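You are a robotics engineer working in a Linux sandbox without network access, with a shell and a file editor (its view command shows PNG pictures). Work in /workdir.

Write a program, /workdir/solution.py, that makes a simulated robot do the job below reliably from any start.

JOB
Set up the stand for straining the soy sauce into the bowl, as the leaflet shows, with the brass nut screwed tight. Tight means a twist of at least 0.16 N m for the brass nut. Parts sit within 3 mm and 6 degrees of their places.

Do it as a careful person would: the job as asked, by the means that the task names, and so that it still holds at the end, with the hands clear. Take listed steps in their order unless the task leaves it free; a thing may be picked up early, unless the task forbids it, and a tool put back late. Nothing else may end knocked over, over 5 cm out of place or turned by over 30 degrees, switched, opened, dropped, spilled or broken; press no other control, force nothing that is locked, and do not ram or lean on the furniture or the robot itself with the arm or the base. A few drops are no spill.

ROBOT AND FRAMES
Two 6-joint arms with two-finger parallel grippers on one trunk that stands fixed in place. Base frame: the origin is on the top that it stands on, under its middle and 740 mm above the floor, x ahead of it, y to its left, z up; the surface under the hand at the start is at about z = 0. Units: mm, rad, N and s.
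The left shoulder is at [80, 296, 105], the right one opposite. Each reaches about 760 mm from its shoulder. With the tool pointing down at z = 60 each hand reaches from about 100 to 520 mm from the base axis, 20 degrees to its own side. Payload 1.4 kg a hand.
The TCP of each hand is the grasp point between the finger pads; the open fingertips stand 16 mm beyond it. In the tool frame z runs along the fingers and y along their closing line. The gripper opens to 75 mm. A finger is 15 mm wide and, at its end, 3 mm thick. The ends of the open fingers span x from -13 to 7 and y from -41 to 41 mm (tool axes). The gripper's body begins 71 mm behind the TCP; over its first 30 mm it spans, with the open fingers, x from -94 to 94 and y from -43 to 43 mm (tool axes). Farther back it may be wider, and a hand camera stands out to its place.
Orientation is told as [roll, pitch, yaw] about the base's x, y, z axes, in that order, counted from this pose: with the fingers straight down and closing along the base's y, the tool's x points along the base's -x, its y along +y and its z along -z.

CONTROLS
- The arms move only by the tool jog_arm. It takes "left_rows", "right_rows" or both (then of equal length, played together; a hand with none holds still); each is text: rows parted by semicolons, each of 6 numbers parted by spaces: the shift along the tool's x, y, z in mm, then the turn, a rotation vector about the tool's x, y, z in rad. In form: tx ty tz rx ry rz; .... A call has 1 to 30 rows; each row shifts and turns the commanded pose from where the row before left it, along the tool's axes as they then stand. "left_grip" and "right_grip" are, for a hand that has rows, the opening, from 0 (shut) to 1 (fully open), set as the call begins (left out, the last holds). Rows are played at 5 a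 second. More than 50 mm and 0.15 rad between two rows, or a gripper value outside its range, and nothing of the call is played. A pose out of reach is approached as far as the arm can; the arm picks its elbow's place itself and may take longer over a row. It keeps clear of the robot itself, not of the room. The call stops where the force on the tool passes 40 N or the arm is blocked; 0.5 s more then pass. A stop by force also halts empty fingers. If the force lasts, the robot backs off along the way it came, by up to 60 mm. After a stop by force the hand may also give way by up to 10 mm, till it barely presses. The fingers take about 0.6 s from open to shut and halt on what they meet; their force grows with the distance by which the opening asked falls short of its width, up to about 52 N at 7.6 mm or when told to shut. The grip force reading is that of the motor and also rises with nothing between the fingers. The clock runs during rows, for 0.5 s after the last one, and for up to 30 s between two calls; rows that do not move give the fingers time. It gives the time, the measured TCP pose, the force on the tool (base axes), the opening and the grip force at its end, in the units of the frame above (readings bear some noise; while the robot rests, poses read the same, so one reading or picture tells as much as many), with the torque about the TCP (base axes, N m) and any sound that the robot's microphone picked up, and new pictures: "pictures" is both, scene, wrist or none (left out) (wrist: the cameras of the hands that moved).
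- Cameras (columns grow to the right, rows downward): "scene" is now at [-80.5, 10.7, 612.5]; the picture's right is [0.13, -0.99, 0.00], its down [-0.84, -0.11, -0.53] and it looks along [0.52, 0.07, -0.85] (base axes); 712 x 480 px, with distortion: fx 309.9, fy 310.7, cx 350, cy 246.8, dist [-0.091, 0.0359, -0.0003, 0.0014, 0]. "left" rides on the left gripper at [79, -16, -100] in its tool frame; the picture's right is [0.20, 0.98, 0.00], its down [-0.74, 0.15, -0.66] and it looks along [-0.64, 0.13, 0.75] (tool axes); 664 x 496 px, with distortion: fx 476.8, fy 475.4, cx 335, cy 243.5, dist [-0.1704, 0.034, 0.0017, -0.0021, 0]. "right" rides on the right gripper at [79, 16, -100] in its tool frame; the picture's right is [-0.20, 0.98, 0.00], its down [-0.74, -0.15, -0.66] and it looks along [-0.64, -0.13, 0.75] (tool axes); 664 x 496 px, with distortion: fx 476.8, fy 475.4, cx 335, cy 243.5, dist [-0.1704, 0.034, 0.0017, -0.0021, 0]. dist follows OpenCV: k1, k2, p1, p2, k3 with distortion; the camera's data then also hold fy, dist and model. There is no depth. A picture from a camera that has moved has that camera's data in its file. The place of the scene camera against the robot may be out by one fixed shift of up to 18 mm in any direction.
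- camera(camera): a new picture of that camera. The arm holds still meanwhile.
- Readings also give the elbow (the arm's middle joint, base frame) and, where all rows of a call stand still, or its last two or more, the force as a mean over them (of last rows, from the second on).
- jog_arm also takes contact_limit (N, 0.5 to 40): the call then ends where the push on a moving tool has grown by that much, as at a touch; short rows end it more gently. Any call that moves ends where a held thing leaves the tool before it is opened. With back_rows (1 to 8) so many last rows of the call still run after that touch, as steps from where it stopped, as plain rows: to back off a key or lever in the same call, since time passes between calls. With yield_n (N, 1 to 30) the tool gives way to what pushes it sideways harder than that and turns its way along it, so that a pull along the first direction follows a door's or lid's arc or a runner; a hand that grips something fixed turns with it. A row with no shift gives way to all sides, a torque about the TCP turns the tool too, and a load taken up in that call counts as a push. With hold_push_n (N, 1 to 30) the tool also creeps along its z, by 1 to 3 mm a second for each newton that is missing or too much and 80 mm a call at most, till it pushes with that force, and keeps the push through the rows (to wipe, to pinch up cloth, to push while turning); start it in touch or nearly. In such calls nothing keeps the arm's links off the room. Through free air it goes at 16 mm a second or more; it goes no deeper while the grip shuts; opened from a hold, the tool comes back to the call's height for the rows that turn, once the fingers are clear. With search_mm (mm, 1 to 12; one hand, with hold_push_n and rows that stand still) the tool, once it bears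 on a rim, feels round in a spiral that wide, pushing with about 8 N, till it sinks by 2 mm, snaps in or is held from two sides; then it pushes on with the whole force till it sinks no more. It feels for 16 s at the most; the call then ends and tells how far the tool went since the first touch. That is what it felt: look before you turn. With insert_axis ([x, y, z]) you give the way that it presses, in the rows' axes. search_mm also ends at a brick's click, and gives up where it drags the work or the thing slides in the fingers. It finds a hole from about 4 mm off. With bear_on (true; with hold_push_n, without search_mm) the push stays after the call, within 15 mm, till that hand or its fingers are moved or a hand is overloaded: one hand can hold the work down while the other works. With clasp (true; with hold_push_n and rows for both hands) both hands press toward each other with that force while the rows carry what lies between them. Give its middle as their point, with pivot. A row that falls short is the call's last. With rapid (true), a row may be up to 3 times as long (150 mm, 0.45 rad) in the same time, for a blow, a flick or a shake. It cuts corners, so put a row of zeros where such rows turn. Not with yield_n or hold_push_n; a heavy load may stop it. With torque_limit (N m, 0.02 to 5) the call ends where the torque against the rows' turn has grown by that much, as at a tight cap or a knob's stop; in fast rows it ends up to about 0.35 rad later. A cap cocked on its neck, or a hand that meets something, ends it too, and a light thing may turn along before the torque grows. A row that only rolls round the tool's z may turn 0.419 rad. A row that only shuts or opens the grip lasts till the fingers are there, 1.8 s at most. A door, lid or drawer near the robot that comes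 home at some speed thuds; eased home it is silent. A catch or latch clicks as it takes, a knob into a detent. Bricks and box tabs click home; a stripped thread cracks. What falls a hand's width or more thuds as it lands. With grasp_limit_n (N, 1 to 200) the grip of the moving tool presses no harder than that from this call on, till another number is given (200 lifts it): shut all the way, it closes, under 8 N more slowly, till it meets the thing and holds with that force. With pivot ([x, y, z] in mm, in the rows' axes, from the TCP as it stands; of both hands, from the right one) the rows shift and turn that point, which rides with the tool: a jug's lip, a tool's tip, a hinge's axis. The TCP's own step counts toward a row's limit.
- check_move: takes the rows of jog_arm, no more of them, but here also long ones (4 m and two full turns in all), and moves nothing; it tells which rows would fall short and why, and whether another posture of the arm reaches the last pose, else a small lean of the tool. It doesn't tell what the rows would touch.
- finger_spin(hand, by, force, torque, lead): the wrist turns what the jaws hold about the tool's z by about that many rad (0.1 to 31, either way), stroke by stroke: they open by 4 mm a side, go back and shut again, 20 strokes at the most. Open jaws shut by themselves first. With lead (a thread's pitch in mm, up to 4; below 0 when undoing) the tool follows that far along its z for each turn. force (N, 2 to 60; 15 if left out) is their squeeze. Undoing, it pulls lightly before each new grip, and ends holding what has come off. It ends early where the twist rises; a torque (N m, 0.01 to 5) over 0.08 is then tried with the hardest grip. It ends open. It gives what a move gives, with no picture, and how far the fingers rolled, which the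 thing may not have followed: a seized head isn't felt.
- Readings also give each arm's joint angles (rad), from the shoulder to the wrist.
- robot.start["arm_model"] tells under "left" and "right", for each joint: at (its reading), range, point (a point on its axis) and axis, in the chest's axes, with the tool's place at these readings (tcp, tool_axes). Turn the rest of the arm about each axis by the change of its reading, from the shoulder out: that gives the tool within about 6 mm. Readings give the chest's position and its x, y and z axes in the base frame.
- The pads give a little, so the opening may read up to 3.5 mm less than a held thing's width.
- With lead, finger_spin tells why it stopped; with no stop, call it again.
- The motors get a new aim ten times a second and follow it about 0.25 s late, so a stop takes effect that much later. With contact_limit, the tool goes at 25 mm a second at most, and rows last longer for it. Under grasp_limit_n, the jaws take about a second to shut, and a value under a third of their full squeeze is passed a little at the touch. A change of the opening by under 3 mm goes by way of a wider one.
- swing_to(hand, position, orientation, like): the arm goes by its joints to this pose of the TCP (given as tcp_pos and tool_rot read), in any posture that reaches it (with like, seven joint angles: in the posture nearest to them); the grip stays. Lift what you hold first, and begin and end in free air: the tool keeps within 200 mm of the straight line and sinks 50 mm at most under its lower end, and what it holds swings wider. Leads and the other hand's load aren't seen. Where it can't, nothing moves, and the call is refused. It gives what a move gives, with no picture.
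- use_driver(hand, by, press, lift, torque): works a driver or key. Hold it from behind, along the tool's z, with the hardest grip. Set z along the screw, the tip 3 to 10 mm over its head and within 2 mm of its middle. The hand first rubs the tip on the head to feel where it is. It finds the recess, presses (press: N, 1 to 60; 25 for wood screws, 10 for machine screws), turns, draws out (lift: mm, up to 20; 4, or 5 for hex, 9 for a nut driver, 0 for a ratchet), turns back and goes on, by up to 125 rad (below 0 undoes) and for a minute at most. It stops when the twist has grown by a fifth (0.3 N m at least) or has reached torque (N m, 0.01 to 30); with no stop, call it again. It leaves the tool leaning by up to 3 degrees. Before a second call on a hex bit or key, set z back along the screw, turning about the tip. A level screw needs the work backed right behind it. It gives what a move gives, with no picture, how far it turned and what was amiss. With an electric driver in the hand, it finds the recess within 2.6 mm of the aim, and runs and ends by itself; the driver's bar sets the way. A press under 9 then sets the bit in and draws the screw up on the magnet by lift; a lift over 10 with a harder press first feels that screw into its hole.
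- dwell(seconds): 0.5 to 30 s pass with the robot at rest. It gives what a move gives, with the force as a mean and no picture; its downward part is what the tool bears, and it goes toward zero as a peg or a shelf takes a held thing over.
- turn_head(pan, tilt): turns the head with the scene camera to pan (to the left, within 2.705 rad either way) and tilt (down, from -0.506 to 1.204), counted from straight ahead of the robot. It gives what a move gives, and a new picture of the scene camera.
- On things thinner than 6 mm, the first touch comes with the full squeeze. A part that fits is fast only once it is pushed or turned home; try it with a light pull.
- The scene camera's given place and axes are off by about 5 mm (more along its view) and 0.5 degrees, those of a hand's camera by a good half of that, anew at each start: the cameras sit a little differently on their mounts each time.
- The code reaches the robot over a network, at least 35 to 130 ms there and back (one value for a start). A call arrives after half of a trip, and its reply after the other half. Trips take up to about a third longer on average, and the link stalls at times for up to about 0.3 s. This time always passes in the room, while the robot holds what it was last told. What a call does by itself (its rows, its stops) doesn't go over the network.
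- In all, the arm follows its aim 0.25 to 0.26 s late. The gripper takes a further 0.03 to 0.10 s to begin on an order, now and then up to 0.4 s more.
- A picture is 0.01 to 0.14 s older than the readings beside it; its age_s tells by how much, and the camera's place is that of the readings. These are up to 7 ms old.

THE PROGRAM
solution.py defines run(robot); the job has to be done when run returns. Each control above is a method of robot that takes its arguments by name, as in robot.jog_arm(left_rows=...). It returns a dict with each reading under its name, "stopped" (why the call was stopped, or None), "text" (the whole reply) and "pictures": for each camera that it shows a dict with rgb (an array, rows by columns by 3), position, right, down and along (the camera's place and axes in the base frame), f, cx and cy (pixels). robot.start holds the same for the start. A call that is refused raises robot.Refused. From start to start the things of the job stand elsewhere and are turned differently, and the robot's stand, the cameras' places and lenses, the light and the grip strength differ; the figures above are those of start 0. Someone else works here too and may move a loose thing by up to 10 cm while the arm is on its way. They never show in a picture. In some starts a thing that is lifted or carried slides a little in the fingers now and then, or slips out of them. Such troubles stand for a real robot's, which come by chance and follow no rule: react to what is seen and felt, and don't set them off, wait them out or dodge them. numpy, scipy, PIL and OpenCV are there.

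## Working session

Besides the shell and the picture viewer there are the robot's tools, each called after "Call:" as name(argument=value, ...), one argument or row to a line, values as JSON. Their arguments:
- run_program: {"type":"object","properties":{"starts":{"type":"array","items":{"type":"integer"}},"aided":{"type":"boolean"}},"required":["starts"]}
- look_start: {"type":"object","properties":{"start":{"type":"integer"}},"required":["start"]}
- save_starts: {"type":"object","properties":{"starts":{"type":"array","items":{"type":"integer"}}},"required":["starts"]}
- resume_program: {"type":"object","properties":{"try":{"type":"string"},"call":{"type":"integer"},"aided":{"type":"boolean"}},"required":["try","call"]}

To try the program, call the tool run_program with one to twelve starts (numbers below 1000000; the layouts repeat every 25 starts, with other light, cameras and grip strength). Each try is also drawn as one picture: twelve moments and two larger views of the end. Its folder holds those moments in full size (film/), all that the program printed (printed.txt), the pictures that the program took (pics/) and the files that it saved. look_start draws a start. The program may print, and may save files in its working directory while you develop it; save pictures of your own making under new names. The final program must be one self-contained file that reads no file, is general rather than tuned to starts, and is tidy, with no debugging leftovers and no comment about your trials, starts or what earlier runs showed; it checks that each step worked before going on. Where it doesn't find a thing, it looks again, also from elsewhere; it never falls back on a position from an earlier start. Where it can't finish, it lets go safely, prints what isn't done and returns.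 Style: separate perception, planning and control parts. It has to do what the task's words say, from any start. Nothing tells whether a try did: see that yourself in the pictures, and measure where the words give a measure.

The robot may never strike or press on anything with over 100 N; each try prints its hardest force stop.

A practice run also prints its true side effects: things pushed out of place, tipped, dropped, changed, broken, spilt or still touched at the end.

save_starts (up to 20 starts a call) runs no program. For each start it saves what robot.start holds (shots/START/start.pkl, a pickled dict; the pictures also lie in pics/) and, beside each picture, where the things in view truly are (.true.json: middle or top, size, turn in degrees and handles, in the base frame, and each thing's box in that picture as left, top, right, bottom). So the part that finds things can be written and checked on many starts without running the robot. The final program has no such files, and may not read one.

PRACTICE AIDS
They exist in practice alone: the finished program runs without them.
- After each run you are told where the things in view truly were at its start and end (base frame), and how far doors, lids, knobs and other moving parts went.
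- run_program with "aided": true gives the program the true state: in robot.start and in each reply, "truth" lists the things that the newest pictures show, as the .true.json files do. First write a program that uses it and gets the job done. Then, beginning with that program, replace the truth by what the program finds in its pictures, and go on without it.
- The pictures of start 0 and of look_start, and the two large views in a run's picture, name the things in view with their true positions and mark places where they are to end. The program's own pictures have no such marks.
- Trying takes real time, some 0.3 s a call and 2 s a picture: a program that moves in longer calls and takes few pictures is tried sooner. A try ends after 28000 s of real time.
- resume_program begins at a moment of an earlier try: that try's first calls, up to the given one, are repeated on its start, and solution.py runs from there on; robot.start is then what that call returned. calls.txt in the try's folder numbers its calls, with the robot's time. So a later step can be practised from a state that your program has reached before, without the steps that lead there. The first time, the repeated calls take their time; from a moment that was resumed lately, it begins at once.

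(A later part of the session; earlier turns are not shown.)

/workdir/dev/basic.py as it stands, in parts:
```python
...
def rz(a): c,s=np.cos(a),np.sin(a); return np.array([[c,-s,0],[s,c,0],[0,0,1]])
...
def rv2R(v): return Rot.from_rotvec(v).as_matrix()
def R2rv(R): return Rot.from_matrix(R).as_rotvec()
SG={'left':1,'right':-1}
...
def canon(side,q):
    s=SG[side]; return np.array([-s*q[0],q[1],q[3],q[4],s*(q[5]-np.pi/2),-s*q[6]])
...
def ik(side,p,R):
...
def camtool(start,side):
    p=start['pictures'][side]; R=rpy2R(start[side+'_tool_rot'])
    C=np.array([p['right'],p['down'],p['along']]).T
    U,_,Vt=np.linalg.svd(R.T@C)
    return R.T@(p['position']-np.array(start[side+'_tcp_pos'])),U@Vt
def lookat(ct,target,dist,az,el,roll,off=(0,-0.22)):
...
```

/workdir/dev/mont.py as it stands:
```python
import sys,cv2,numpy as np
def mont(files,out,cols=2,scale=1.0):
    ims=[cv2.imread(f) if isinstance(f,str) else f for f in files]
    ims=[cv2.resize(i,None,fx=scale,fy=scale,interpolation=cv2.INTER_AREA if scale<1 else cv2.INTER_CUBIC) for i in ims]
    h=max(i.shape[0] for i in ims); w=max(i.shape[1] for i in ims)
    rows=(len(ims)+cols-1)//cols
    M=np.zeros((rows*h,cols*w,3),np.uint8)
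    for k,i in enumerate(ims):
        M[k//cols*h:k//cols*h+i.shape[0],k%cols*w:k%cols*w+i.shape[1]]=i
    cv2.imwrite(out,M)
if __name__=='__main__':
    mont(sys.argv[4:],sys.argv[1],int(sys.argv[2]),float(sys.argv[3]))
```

View /workdir/view/a.png

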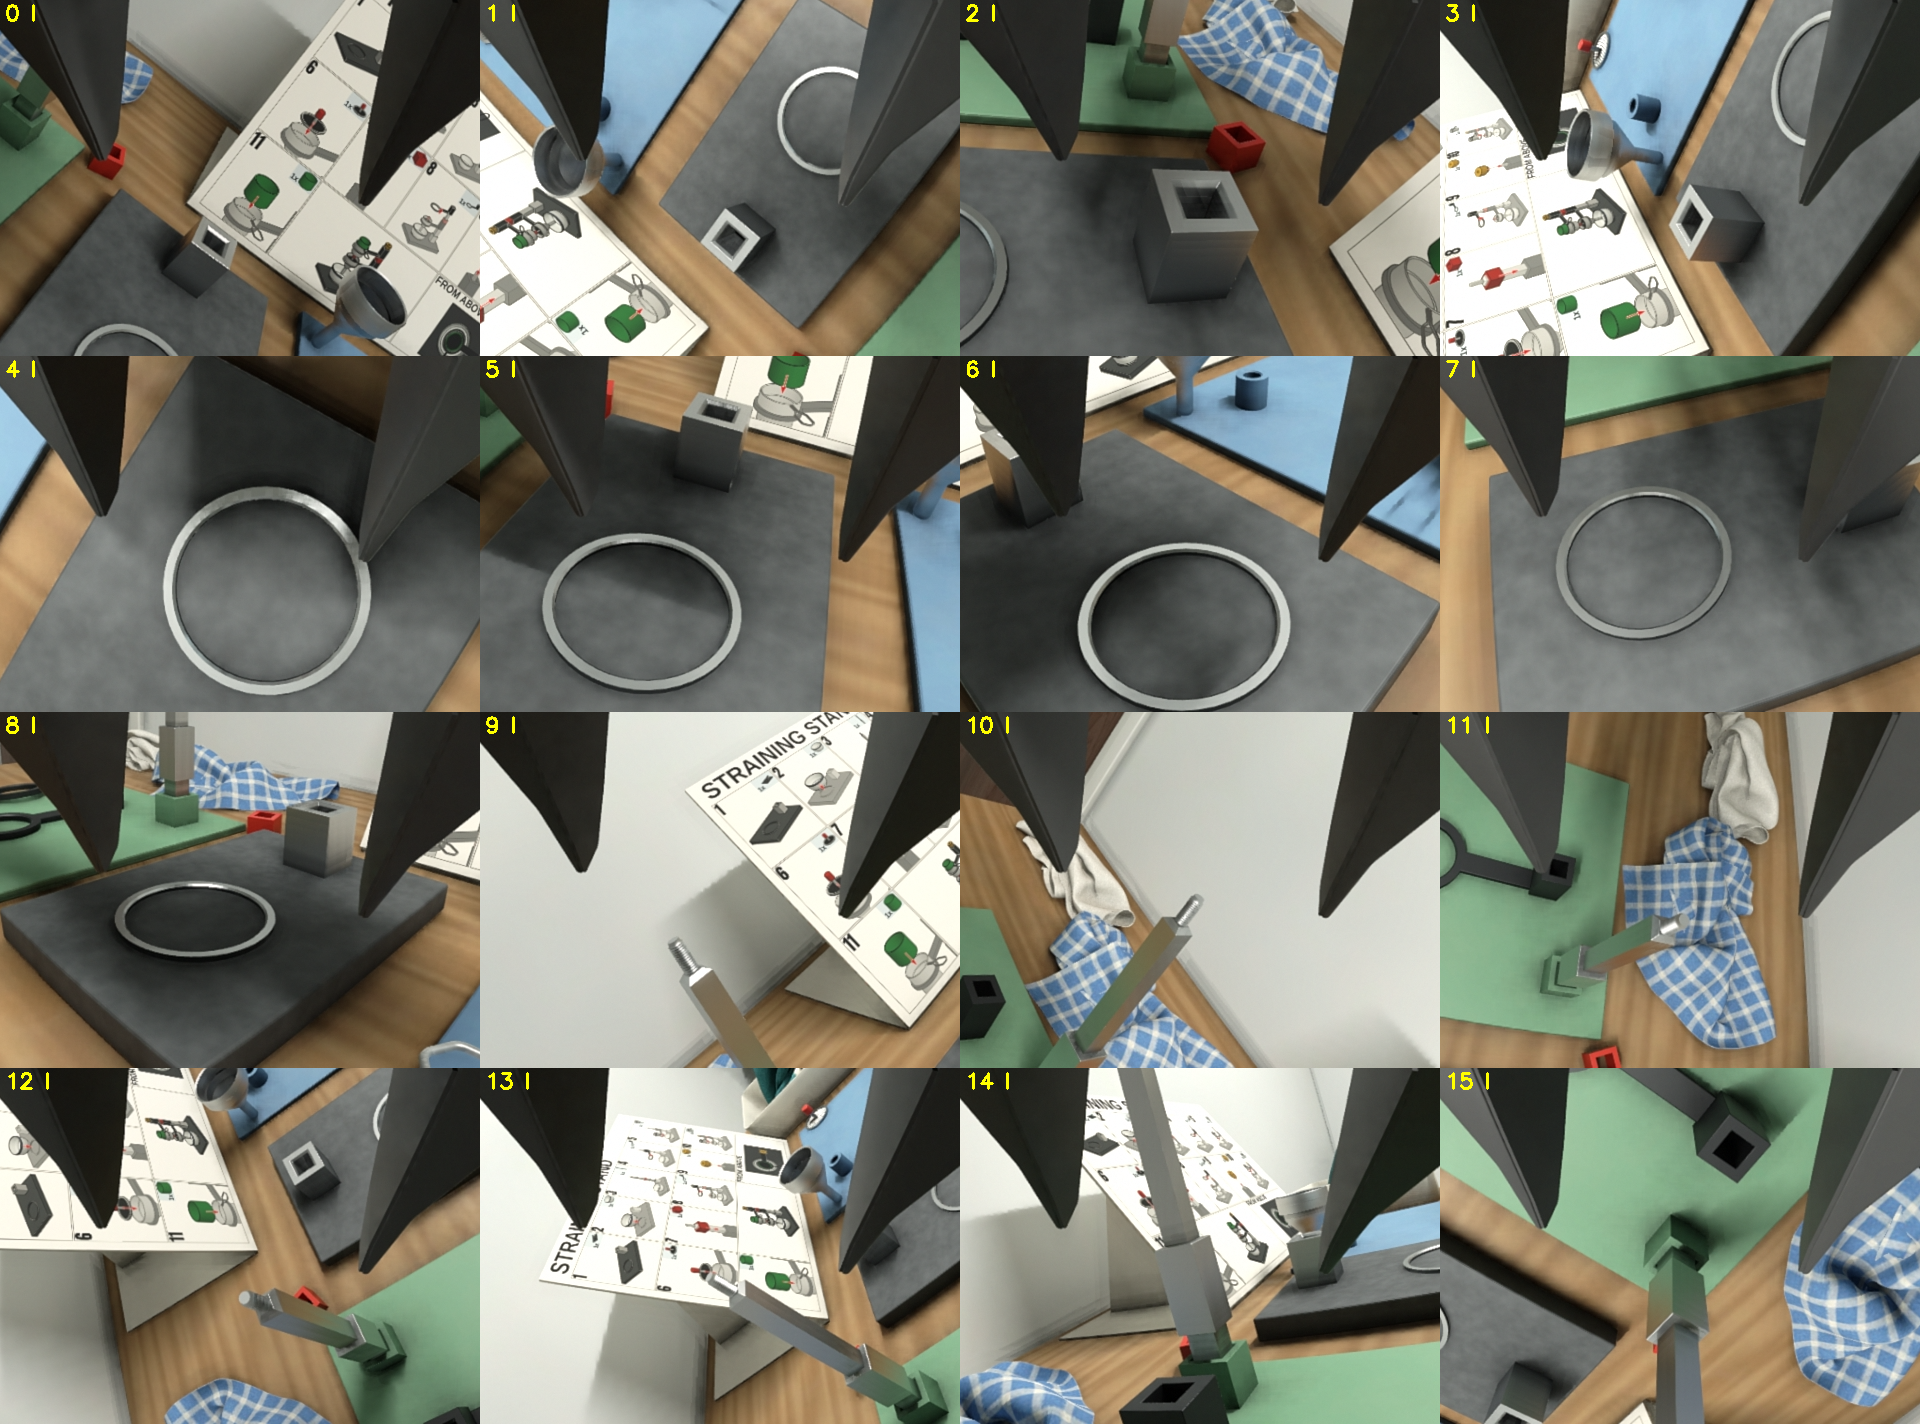

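View /workdir/view/b.png

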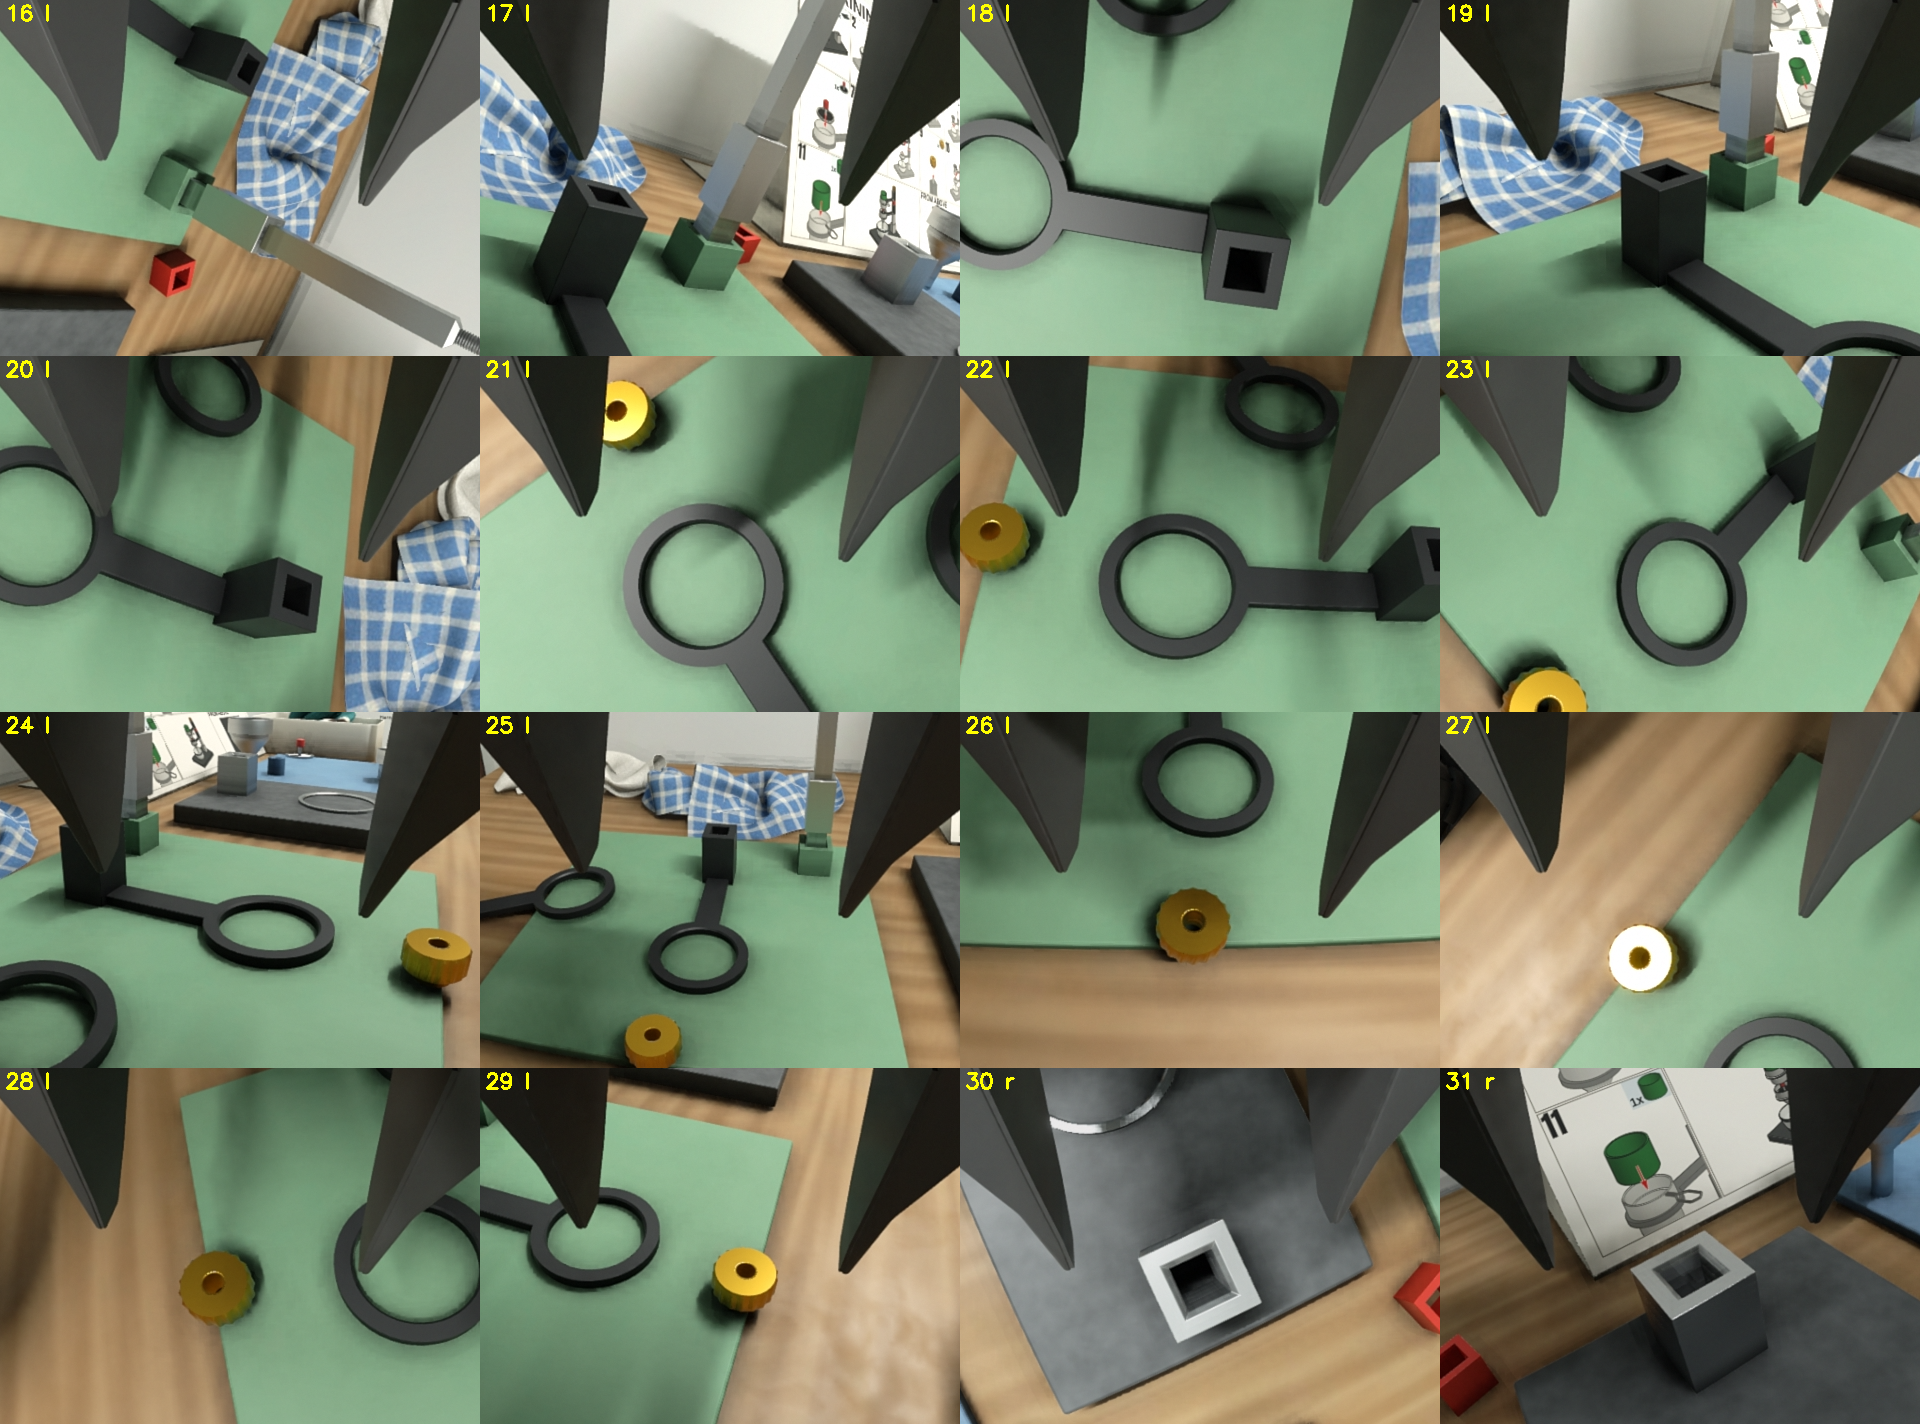

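View /workdir/view/c.png

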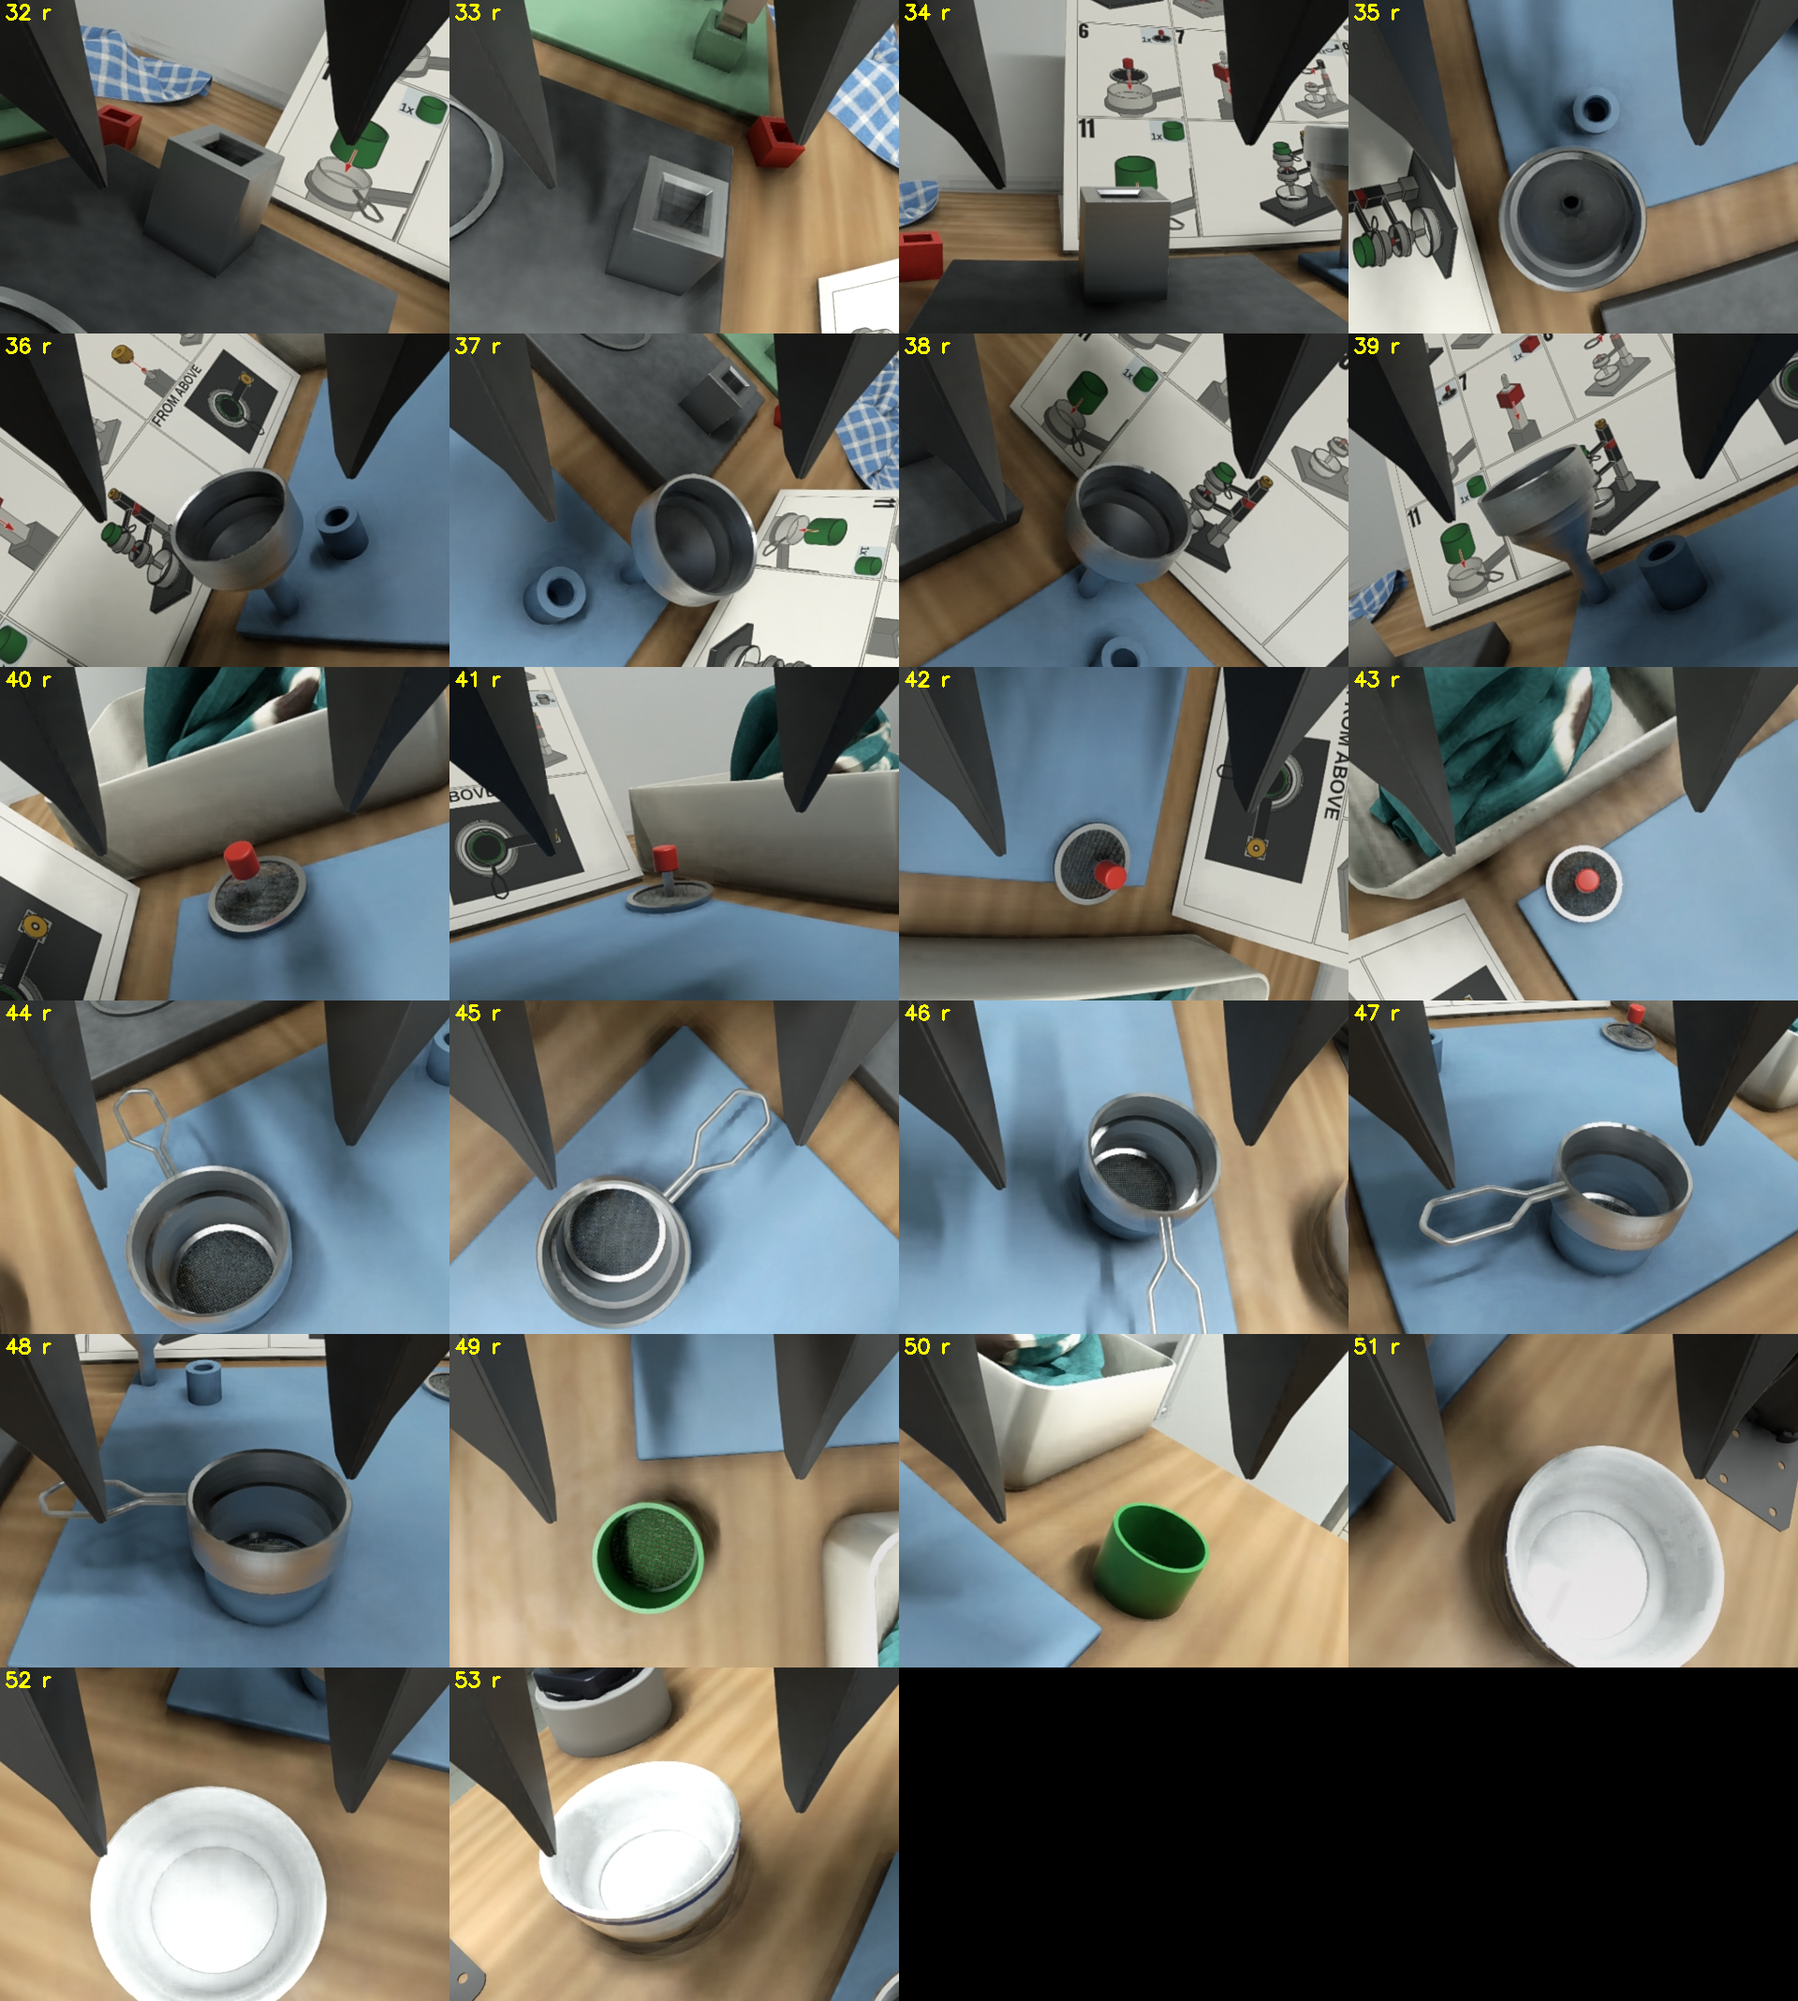

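```bash
cd /workdir; cat > dev/vis.py <<'E'
from basic import *
def T(R=None,p=(0,0,0)):
    M=np.eye(4); M[:3,3]=p
    if R is not None: M[:3,:3]=R
    return M
def inv(M): return T(M[:3,:3].T,-M[:3,:3].T@M[:3,3])
def app(M,X): return np.asarray(X,float)@M[:3,:3].T+M[:3,3]
def exp6(v): return T(rv2R(v[3:]),v[:3])
def log6(M): return np.r_[M[:3,3],R2rv(M[:3,:3])]
def lathe(profile,n=48,scale=(1,1),at=(0,0,0),R=None):
    """profile: closed counter-clockwise (r,z) loop"""
    P=np.array(profile,float); a=(np.arange(n)+.5)*2*np.pi/n
    k=np.sqrt(2) if n==4 else 1
    V=np.stack([np.outer(P[:,0],np.cos(a))*k*scale[0],np.outer(P[:,0],np.sin(a))*k*scale[1],np.repeat(P[:,1:],n,1)],-1).reshape(-1,3)
    m=len(P); idx=np.arange(m*n).reshape(m,n)
    for i in range(m):
        if P[i,0]==0: idx[i]=idx[i,0]
    A,B,C,D=idx,np.roll(idx,-1,1),np.roll(idx,(-1,-1),(0,1)),np.roll(idx,-1,0)
    F=np.r_[np.stack([A,B,C],-1).reshape(-1,3),np.stack([A,C,D],-1).reshape(-1,3)]
    F=F[(F[:,0]!=F[:,1])&(F[:,1]!=F[:,2])&(F[:,0]!=F[:,2])]
    if R is not None: V=V@R.T
    return V+at,F
def box(lo,hi):
    lo,hi=np.array(lo,float),np.array(hi,float); c=(lo+hi)/2; h=(hi-lo)/2
    return lathe([(0,lo[2]),(1,lo[2]),(1,hi[2]),(0,hi[2])],4,h[:2],(c[0],c[1],0))
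def rod(a,b,r):
    a,b=np.array(a,float),np.array(b,float); z=(b-a)/np.linalg.norm(b-a); x=np.cross([0,0,1],z); x/=np.linalg.norm(x)
    L=np.linalg.norm(b-a)
    return lathe([(0,0),(r,0),(r,L),(0,L)],16,at=a,R=np.array([x,np.cross(z,x),z]).T)
class Mesh:
    def __init__(s,pieces):
        off=np.cumsum([0]+[len(p[0]) for p in pieces])
        s.V=np.vstack([p[0] for p in pieces]); s.F=np.vstack([p[1]+o for p,o in zip(pieces,off)])
        t=s.V[s.F]; n=np.cross(t[:,1]-t[:,0],t[:,2]-t[:,0]); s.N=n/np.maximum(np.linalg.norm(n,axis=1,keepdims=True),1e-12)
        e=np.sort(np.stack([s.F,np.roll(s.F,-1,1)],-1).reshape(-1,2),1); o=np.lexsort(e.T)
        E=e[o[::2]]; adj=(o//3).reshape(-1,2); c=(s.N[adj[:,0]]*s.N[adj[:,1]]).sum(1)
        k=c<0.99999; s.E,s.adj,s.crease=E[k],adj[k],c[k]<0.85
    def front(s,eye): return ((eye-s.V[s.F[:,0]])*s.N).sum(1)>0
    def hides(s,M,X,eps=0.4):
        """M: mesh in camera, X camera points"""
        t=app(M,s.V)[s.F[s.front(inv(M)[:3,3])]].astype(np.float32)
        if not len(t) or not len(X): return np.zeros(len(X),bool)
        c=np.cross(np.roll(t,-1,1),np.roll(t,-2,1)); det=(c[:,0]*t[:,0]).sum(1)
        ok=np.abs(det)>1e-3; c=c[ok]/det[ok,None,None]
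        X=X.astype(np.float32); l=[X@c[:,i].T for i in range(3)]
        return ((np.minimum(np.minimum(l[0],l[1]),l[2])>=0)&(l[0]+l[1]+l[2]>1+eps/np.linalg.norm(X,axis=1)[:,None])).any(1)
    def samples(s,M,f,step=5):
        fr=s.front(inv(M)[:3,3])[s.adj]; sel=np.flatnonzero((fr[:,0]!=fr[:,1])|(s.crease&fr[:,0]))
        C=app(M,s.V)[s.E[sel]]; z=np.maximum(C[...,2].mean(1),30)
        d=C[:,1]-C[:,0]; m=C.mean(1); m/=np.linalg.norm(m,axis=1,keepdims=True)
        L=np.linalg.norm(np.cross(d,m),axis=1)*f/z/step
        cum=np.cumsum(L); u=np.arange(.5,cum[-1]); k=np.searchsorted(cum,u)
        return sel[k],1-(cum[k]-u)/L[k]
    def points(s,e,t,V=None):
        V=s.V if V is None else V
        a,b=V[s.E[e,0]],V[s.E[e,1]]; return a+(b-a)*t[:,None],(b-a)/np.linalg.norm(b-a,axis=1,keepdims=True)
class View:
    def __init__(s,p,mask=None):
        s.rgb=p['rgb']; s.f=np.array([p['f'],p['fy']]); s.c=np.array([p['cx'],p['cy']]); s.dist=np.array(p['dist'])
        U,_,Vt=np.linalg.svd(np.array([p['right'],p['down'],p['along']]).T); s.nom=T(U@Vt,p['position']); s.T=s.nom.copy()
        s.mask=mask; s.img=np.sqrt(cv2.GaussianBlur(s.rgb.astype(np.float32),(0,0),0.7)+8)*16
    def px(s,X):
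        x=X[...,:2]/np.maximum(X[...,2:],1e-3); r=np.minimum((x*x).sum(-1,keepdims=True),2.2); k1,k2,p1,p2,k3=s.dist
        xy=x[...,:1]*x[...,1:]
        return (x*(1+r*(k1+r*(k2+r*k3)))+2*xy*[p1,p2]+(r+2*x*x)*[p2,p1])*s.f+s.c
    def ray(s,uv):
        K=np.array([[s.f[0],0,s.c[0]],[0,s.f[1],s.c[1]],[0,0,1]])
        x=cv2.undistortPointsIter(np.array(uv,float).reshape(-1,1,2),K,s.dist,None,None,(3,30,1e-6))[:,0]
        return np.c_[x,np.ones(len(x))]
    def inside(s,X,b=4):
        u=s.px(X); h,w=s.rgb.shape[:2]
        ok=(X[:,2]>20)&(np.hypot(X[:,0],X[:,1])<1.48*X[:,2])&(u>b).all(1)&(u<[w-1-b,h-1-b]).all(1)
        if s.mask is not None:
            i=np.flatnonzero(ok); ok[i]=~s.mask[u[i,1].round().astype(int),u[i,0].round().astype(int)]
        return ok
    def normals(s,X,D):
        u=s.px(X); t=s.px(X+0.1*D)-u; t/=np.maximum(np.linalg.norm(t,axis=1,keepdims=True),1e-9)
        return u,np.c_[t[:,1],-t[:,0]]
    def response(s,u,n,R,ds=0.5):
        d=np.arange(-R-1,R+1+ds/2,ds); t=np.c_[-n[:,1],n[:,0]]
        G=(u[:,None,None]+d[None,None,:,None]*n[:,None,None]+np.array([-1.5,0,1.5])[None,:,None,None]*t[:,None,None]).astype(np.float32)
        I=cv2.remap(s.img,G.reshape(-1,len(d),2),None,cv2.INTER_CUBIC,borderMode=cv2.BORDER_REPLICATE).reshape(len(u),3,len(d),3)
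        m=I.mean(1); g=np.linalg.norm(m[:,2:]-m[:,:-2],axis=2)/(2*ds)
        gt=np.linalg.norm(I[:,2,1:-1]-I[:,0,1:-1],axis=2)/3
        return d[1:-1],g,gt
    def edges(s,u,n,R,K=4):
        """K best edge candidates: offsets, strengths"""
        d,g,gt=s.response(u,n,R)
        a,b,c=g[:,:-2],g[:,1:-1],g[:,2:]
        pk=(b>=a)&(b>c); off=d[1:-1]+(d[1]-d[0])*.5*(a-c)/np.minimum(a-2*b+c,-1e-6)*pk
        st=np.maximum(b-2*gt[:,1:-1]-0.8,0)*pk
        st=st/(st+4)
        o=np.argsort(-st,1)[:,:K]
        return np.take_along_axis(off,o,1),np.take_along_axis(st,o,1)
def visible(view,mesh,M,others=(),step=5):
    e,t=mesh.samples(M,view.f[0],step); P,D=mesh.points(e,t); X=app(M,P); ok=view.inside(X)
    for m,Mo in [(mesh,M)]+list(others):
        i=np.flatnonzero(ok); ok[i]=~m.hides(Mo,X[i])
    return e[ok],t[ok]
def soft(off,st,pred,sig,out=0.12):
    w=st*np.exp(-.5*((off-pred[:,None])/sig)**2); W=w.sum(1)
    return (w*off).sum(1)/(W+1e-9),W/(W+out)
def draw(view,bodies,scale=1,step=3):
    im=cv2.resize(view.rgb[...,::-1],None,fx=scale,fy=scale,interpolation=cv2.INTER_CUBIC); C=inv(view.T)
    for i,(m,M) in enumerate(bodies):
        e,t=visible(view,m,C@M,[(a,C@b) for j,(a,b) in enumerate(bodies) if j!=i],step)
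        for u in (view.px(app(C@M,m.points(e,t)[0]))+.5)*scale-.5:
            cv2.circle(im,(int(u[0]*16),int(u[1]*16)),10,(255,0,255),-1,cv2.LINE_AA,4)
    return im
E
cat > dev/shapes.py <<'E'
from vis import *
D0=dict(bh=20,sx=75,so=15,sh=59,si=8,sc=9.5,scz=57,rx=-25,ro=39,ri=35,rh=23,
 p0=7.5,p1=11,pz1=39,pz2=82,p2=7,pz3=190,pz4=193,p4=5,pr=4,pl=210,
 ao=13,ai=7.6,ah=44,al=105,aro=33,ari=26,at=6,ab=8,
 ko=12,ki=7.5,kh=20,
 nr=15,nb=7,nz=6,nh=17,ni=4.2,
 fr=29,fi=26.5,fh=78,fz1=62,fr1=25,fz2=58,fs=5,fz3=30,fl=66,fli=23,
 gr=25,gi=21,gh=3,gs=3,gk=7,gz=19,gt=31,
 cr=29,ci=26.5,ch=45,cz=28,cb=25,cz2=25,cl=32,cli=23,
 br=25,bi=22.5,bt=34,
 wr=48,wi=45,wh=42,wf=32,wr1=42,wz1=12,wr2=46.5,wz2=30,wb=30,wbz=5,
 hx=85,hy=85,ho=13,hh=34,jx=65,jy=-85,jo=11,ji=6,jh=32,bdh=8,bdw=130,bl=105,bw=75)
def tube(o,i,z0,z1,n=48,at=(0,0,0)): return lathe([(i,z0),(o,z0),(o,z1),(i,z1)],n,at=at)
def build(name,d):
    g=type('g',(),d)
    if name=='base': return [box((-g.bl,-g.bw,0),(g.bl,g.bw,g.bh)),lathe([(g.si,g.bh),(g.so,g.bh),(g.so,g.sh),(g.sc,g.sh),(g.si,g.scz)],4,at=(g.sx,0,0)),tube(g.ro,g.ri,g.bh,g.rh,at=(g.rx,0,0))]
    if name=='post': return [lathe([(0,0),(g.p0,0),(g.p0,g.pz1),(g.p1,g.pz1),(g.p1,g.pz2),(g.p2,g.pz2),(g.p2,g.pz3),(g.p4,g.pz4),(0,g.pz4)],4),lathe([(0,g.pz4),(g.pr,g.pz4),(g.pr,g.pl-1),(g.pr-1,g.pl),(0,g.pl)],24)]
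    if name=='arm': return [tube(g.ao,g.ai,0,g.ah,4),tube(g.aro,g.ari,0,g.at,at=(-g.al,0,0)),box((-g.al+g.aro-2,-g.ab,0),(-g.ao+1,g.ab,g.at-.01))]
    if name=='spacer': return [tube(g.ko,g.ki,0,g.kh,4)]
    if name=='nut': return [lathe([(g.ni,0),(g.nb,0),(g.nb,g.nz),(g.nr,g.nz),(g.nr,g.nh),(g.ni,g.nh)],32)]
    if name=='funnel': return [lathe([(3,0),(g.fs,0),(g.fs,g.fz3),(g.fr1,g.fz2),(g.fr,g.fz1),(g.fr,g.fh),(g.fi,g.fh),(g.fi,g.fl),(g.fli,g.fl),(g.fli,g.fz2),(3,g.fz3)])]
    if name=='disc': return [lathe([(0,0),(g.gr,0),(g.gr,g.gh),(g.gi,g.gh),(g.gi,g.gh-1),(g.gs,g.gh-1),(g.gs,g.gz),(g.gk,g.gz),(g.gk,g.gt),(0,g.gt)])]
    if name=='cup': return [lathe([(0,0),(g.cb,0),(g.cb,g.cz2),(g.cr,g.cz),(g.cr,g.ch),(g.ci,g.ch),(g.ci,g.cl),(g.cli,g.cl),(g.cli,3),(0,3)])]
    if name=='basket': return [lathe([(0,0),(g.br,0),(g.br,g.bt),(g.bi,g.bt),(g.bi,3),(0,3)])]
    if name=='bowl': return [lathe([(0,0),(g.wf,0),(g.wr1,g.wz1),(g.wr2,g.wz2),(g.wr,g.wh),(g.wi,g.wh),(g.wr2-3,g.wz2),(g.wr1-3,g.wz1+1),(g.wb,g.wbz),(0,g.wbz)])]
    if name=='green': return [box((-g.bdw,-g.bdw,0),(g.bdw,g.bdw,g.bdh)),tube(g.ho,8,g.bdh,g.hh,4,at=(g.hx,-g.hy,0))]
    if name=='blue': return [box((-g.bdw,-g.bdw,0),(g.bdw,g.bdw,g.bdh)),tube(g.jo,g.ji,g.bdh,g.jh,at=(g.jx,-g.jy,0))]
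E
cat > dev/load0.py <<'E'
from shapes import *
from mont import mont
def loadviews(path):
    L=pickle.load(open(path,'rb')); V=[]
    for e in L:
        if isinstance(e.get('target'),tuple):
            v=View(e['rep']['pictures'][e['side']]); v.e=e; v.side=e['side']; v.q=canon(v.side,e['rep'][v.side+'_joint angles']); v.qc=ik(v.side,*e['cmd']); V.append(v)
    for s in SG:
        st=np.array([v.rgb.max(2) for v in V if v.side==s])
        if not len(st): continue
        m=np.percentile(st,85,axis=0)<125
        m=cv2.morphologyEx(m.astype(np.uint8),cv2.MORPH_OPEN,np.ones((3,3)))
        n,lab=cv2.connectedComponents(m); m=np.isin(lab,[l for l in np.unique(lab[-1]) if l])
        m=cv2.dilate(m.astype(np.uint8),np.ones((11,11)))>0
        for v in V:
            if v.side==s: v.mask=m
    return V
def Y(d,p): return T(rz(np.radians(d)),p)
W0=[('base',Y(0,(360,70,0))),('green',Y(0,(365,320,0))),('blue',Y(0,(365,-180,0))),('post',Y(0,(450,235,8))),('arm',Y(0,(425,315,8))),('spacer',Y(20,(496,170,0))),('nut',Y(0,(240,325,8))),
 ('funnel',Y(0,(465,-66,8))),('disc',Y(0,(451,-296,8))),('cup',Y(0,(280,-144.5,8))),('basket',Y(0,(240,-355,0))),('bowl',Y(0,(133,-111,0)))]
E
cd dev; python3 - <<'E'
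from load0 import *
V=loadviews('../runs/008_start0/log.pkl')
B=[(Mesh(build(n,D0)),M) for n,M in W0]
t=time.time()
mont([draw(V[i],B)[::-1,::-1] for i in (1,5,8,14,19,25,33,36,48)],'../view/a.png',3,1); print(time.time()-t)
E
```

```text
1.1363353729248047
```

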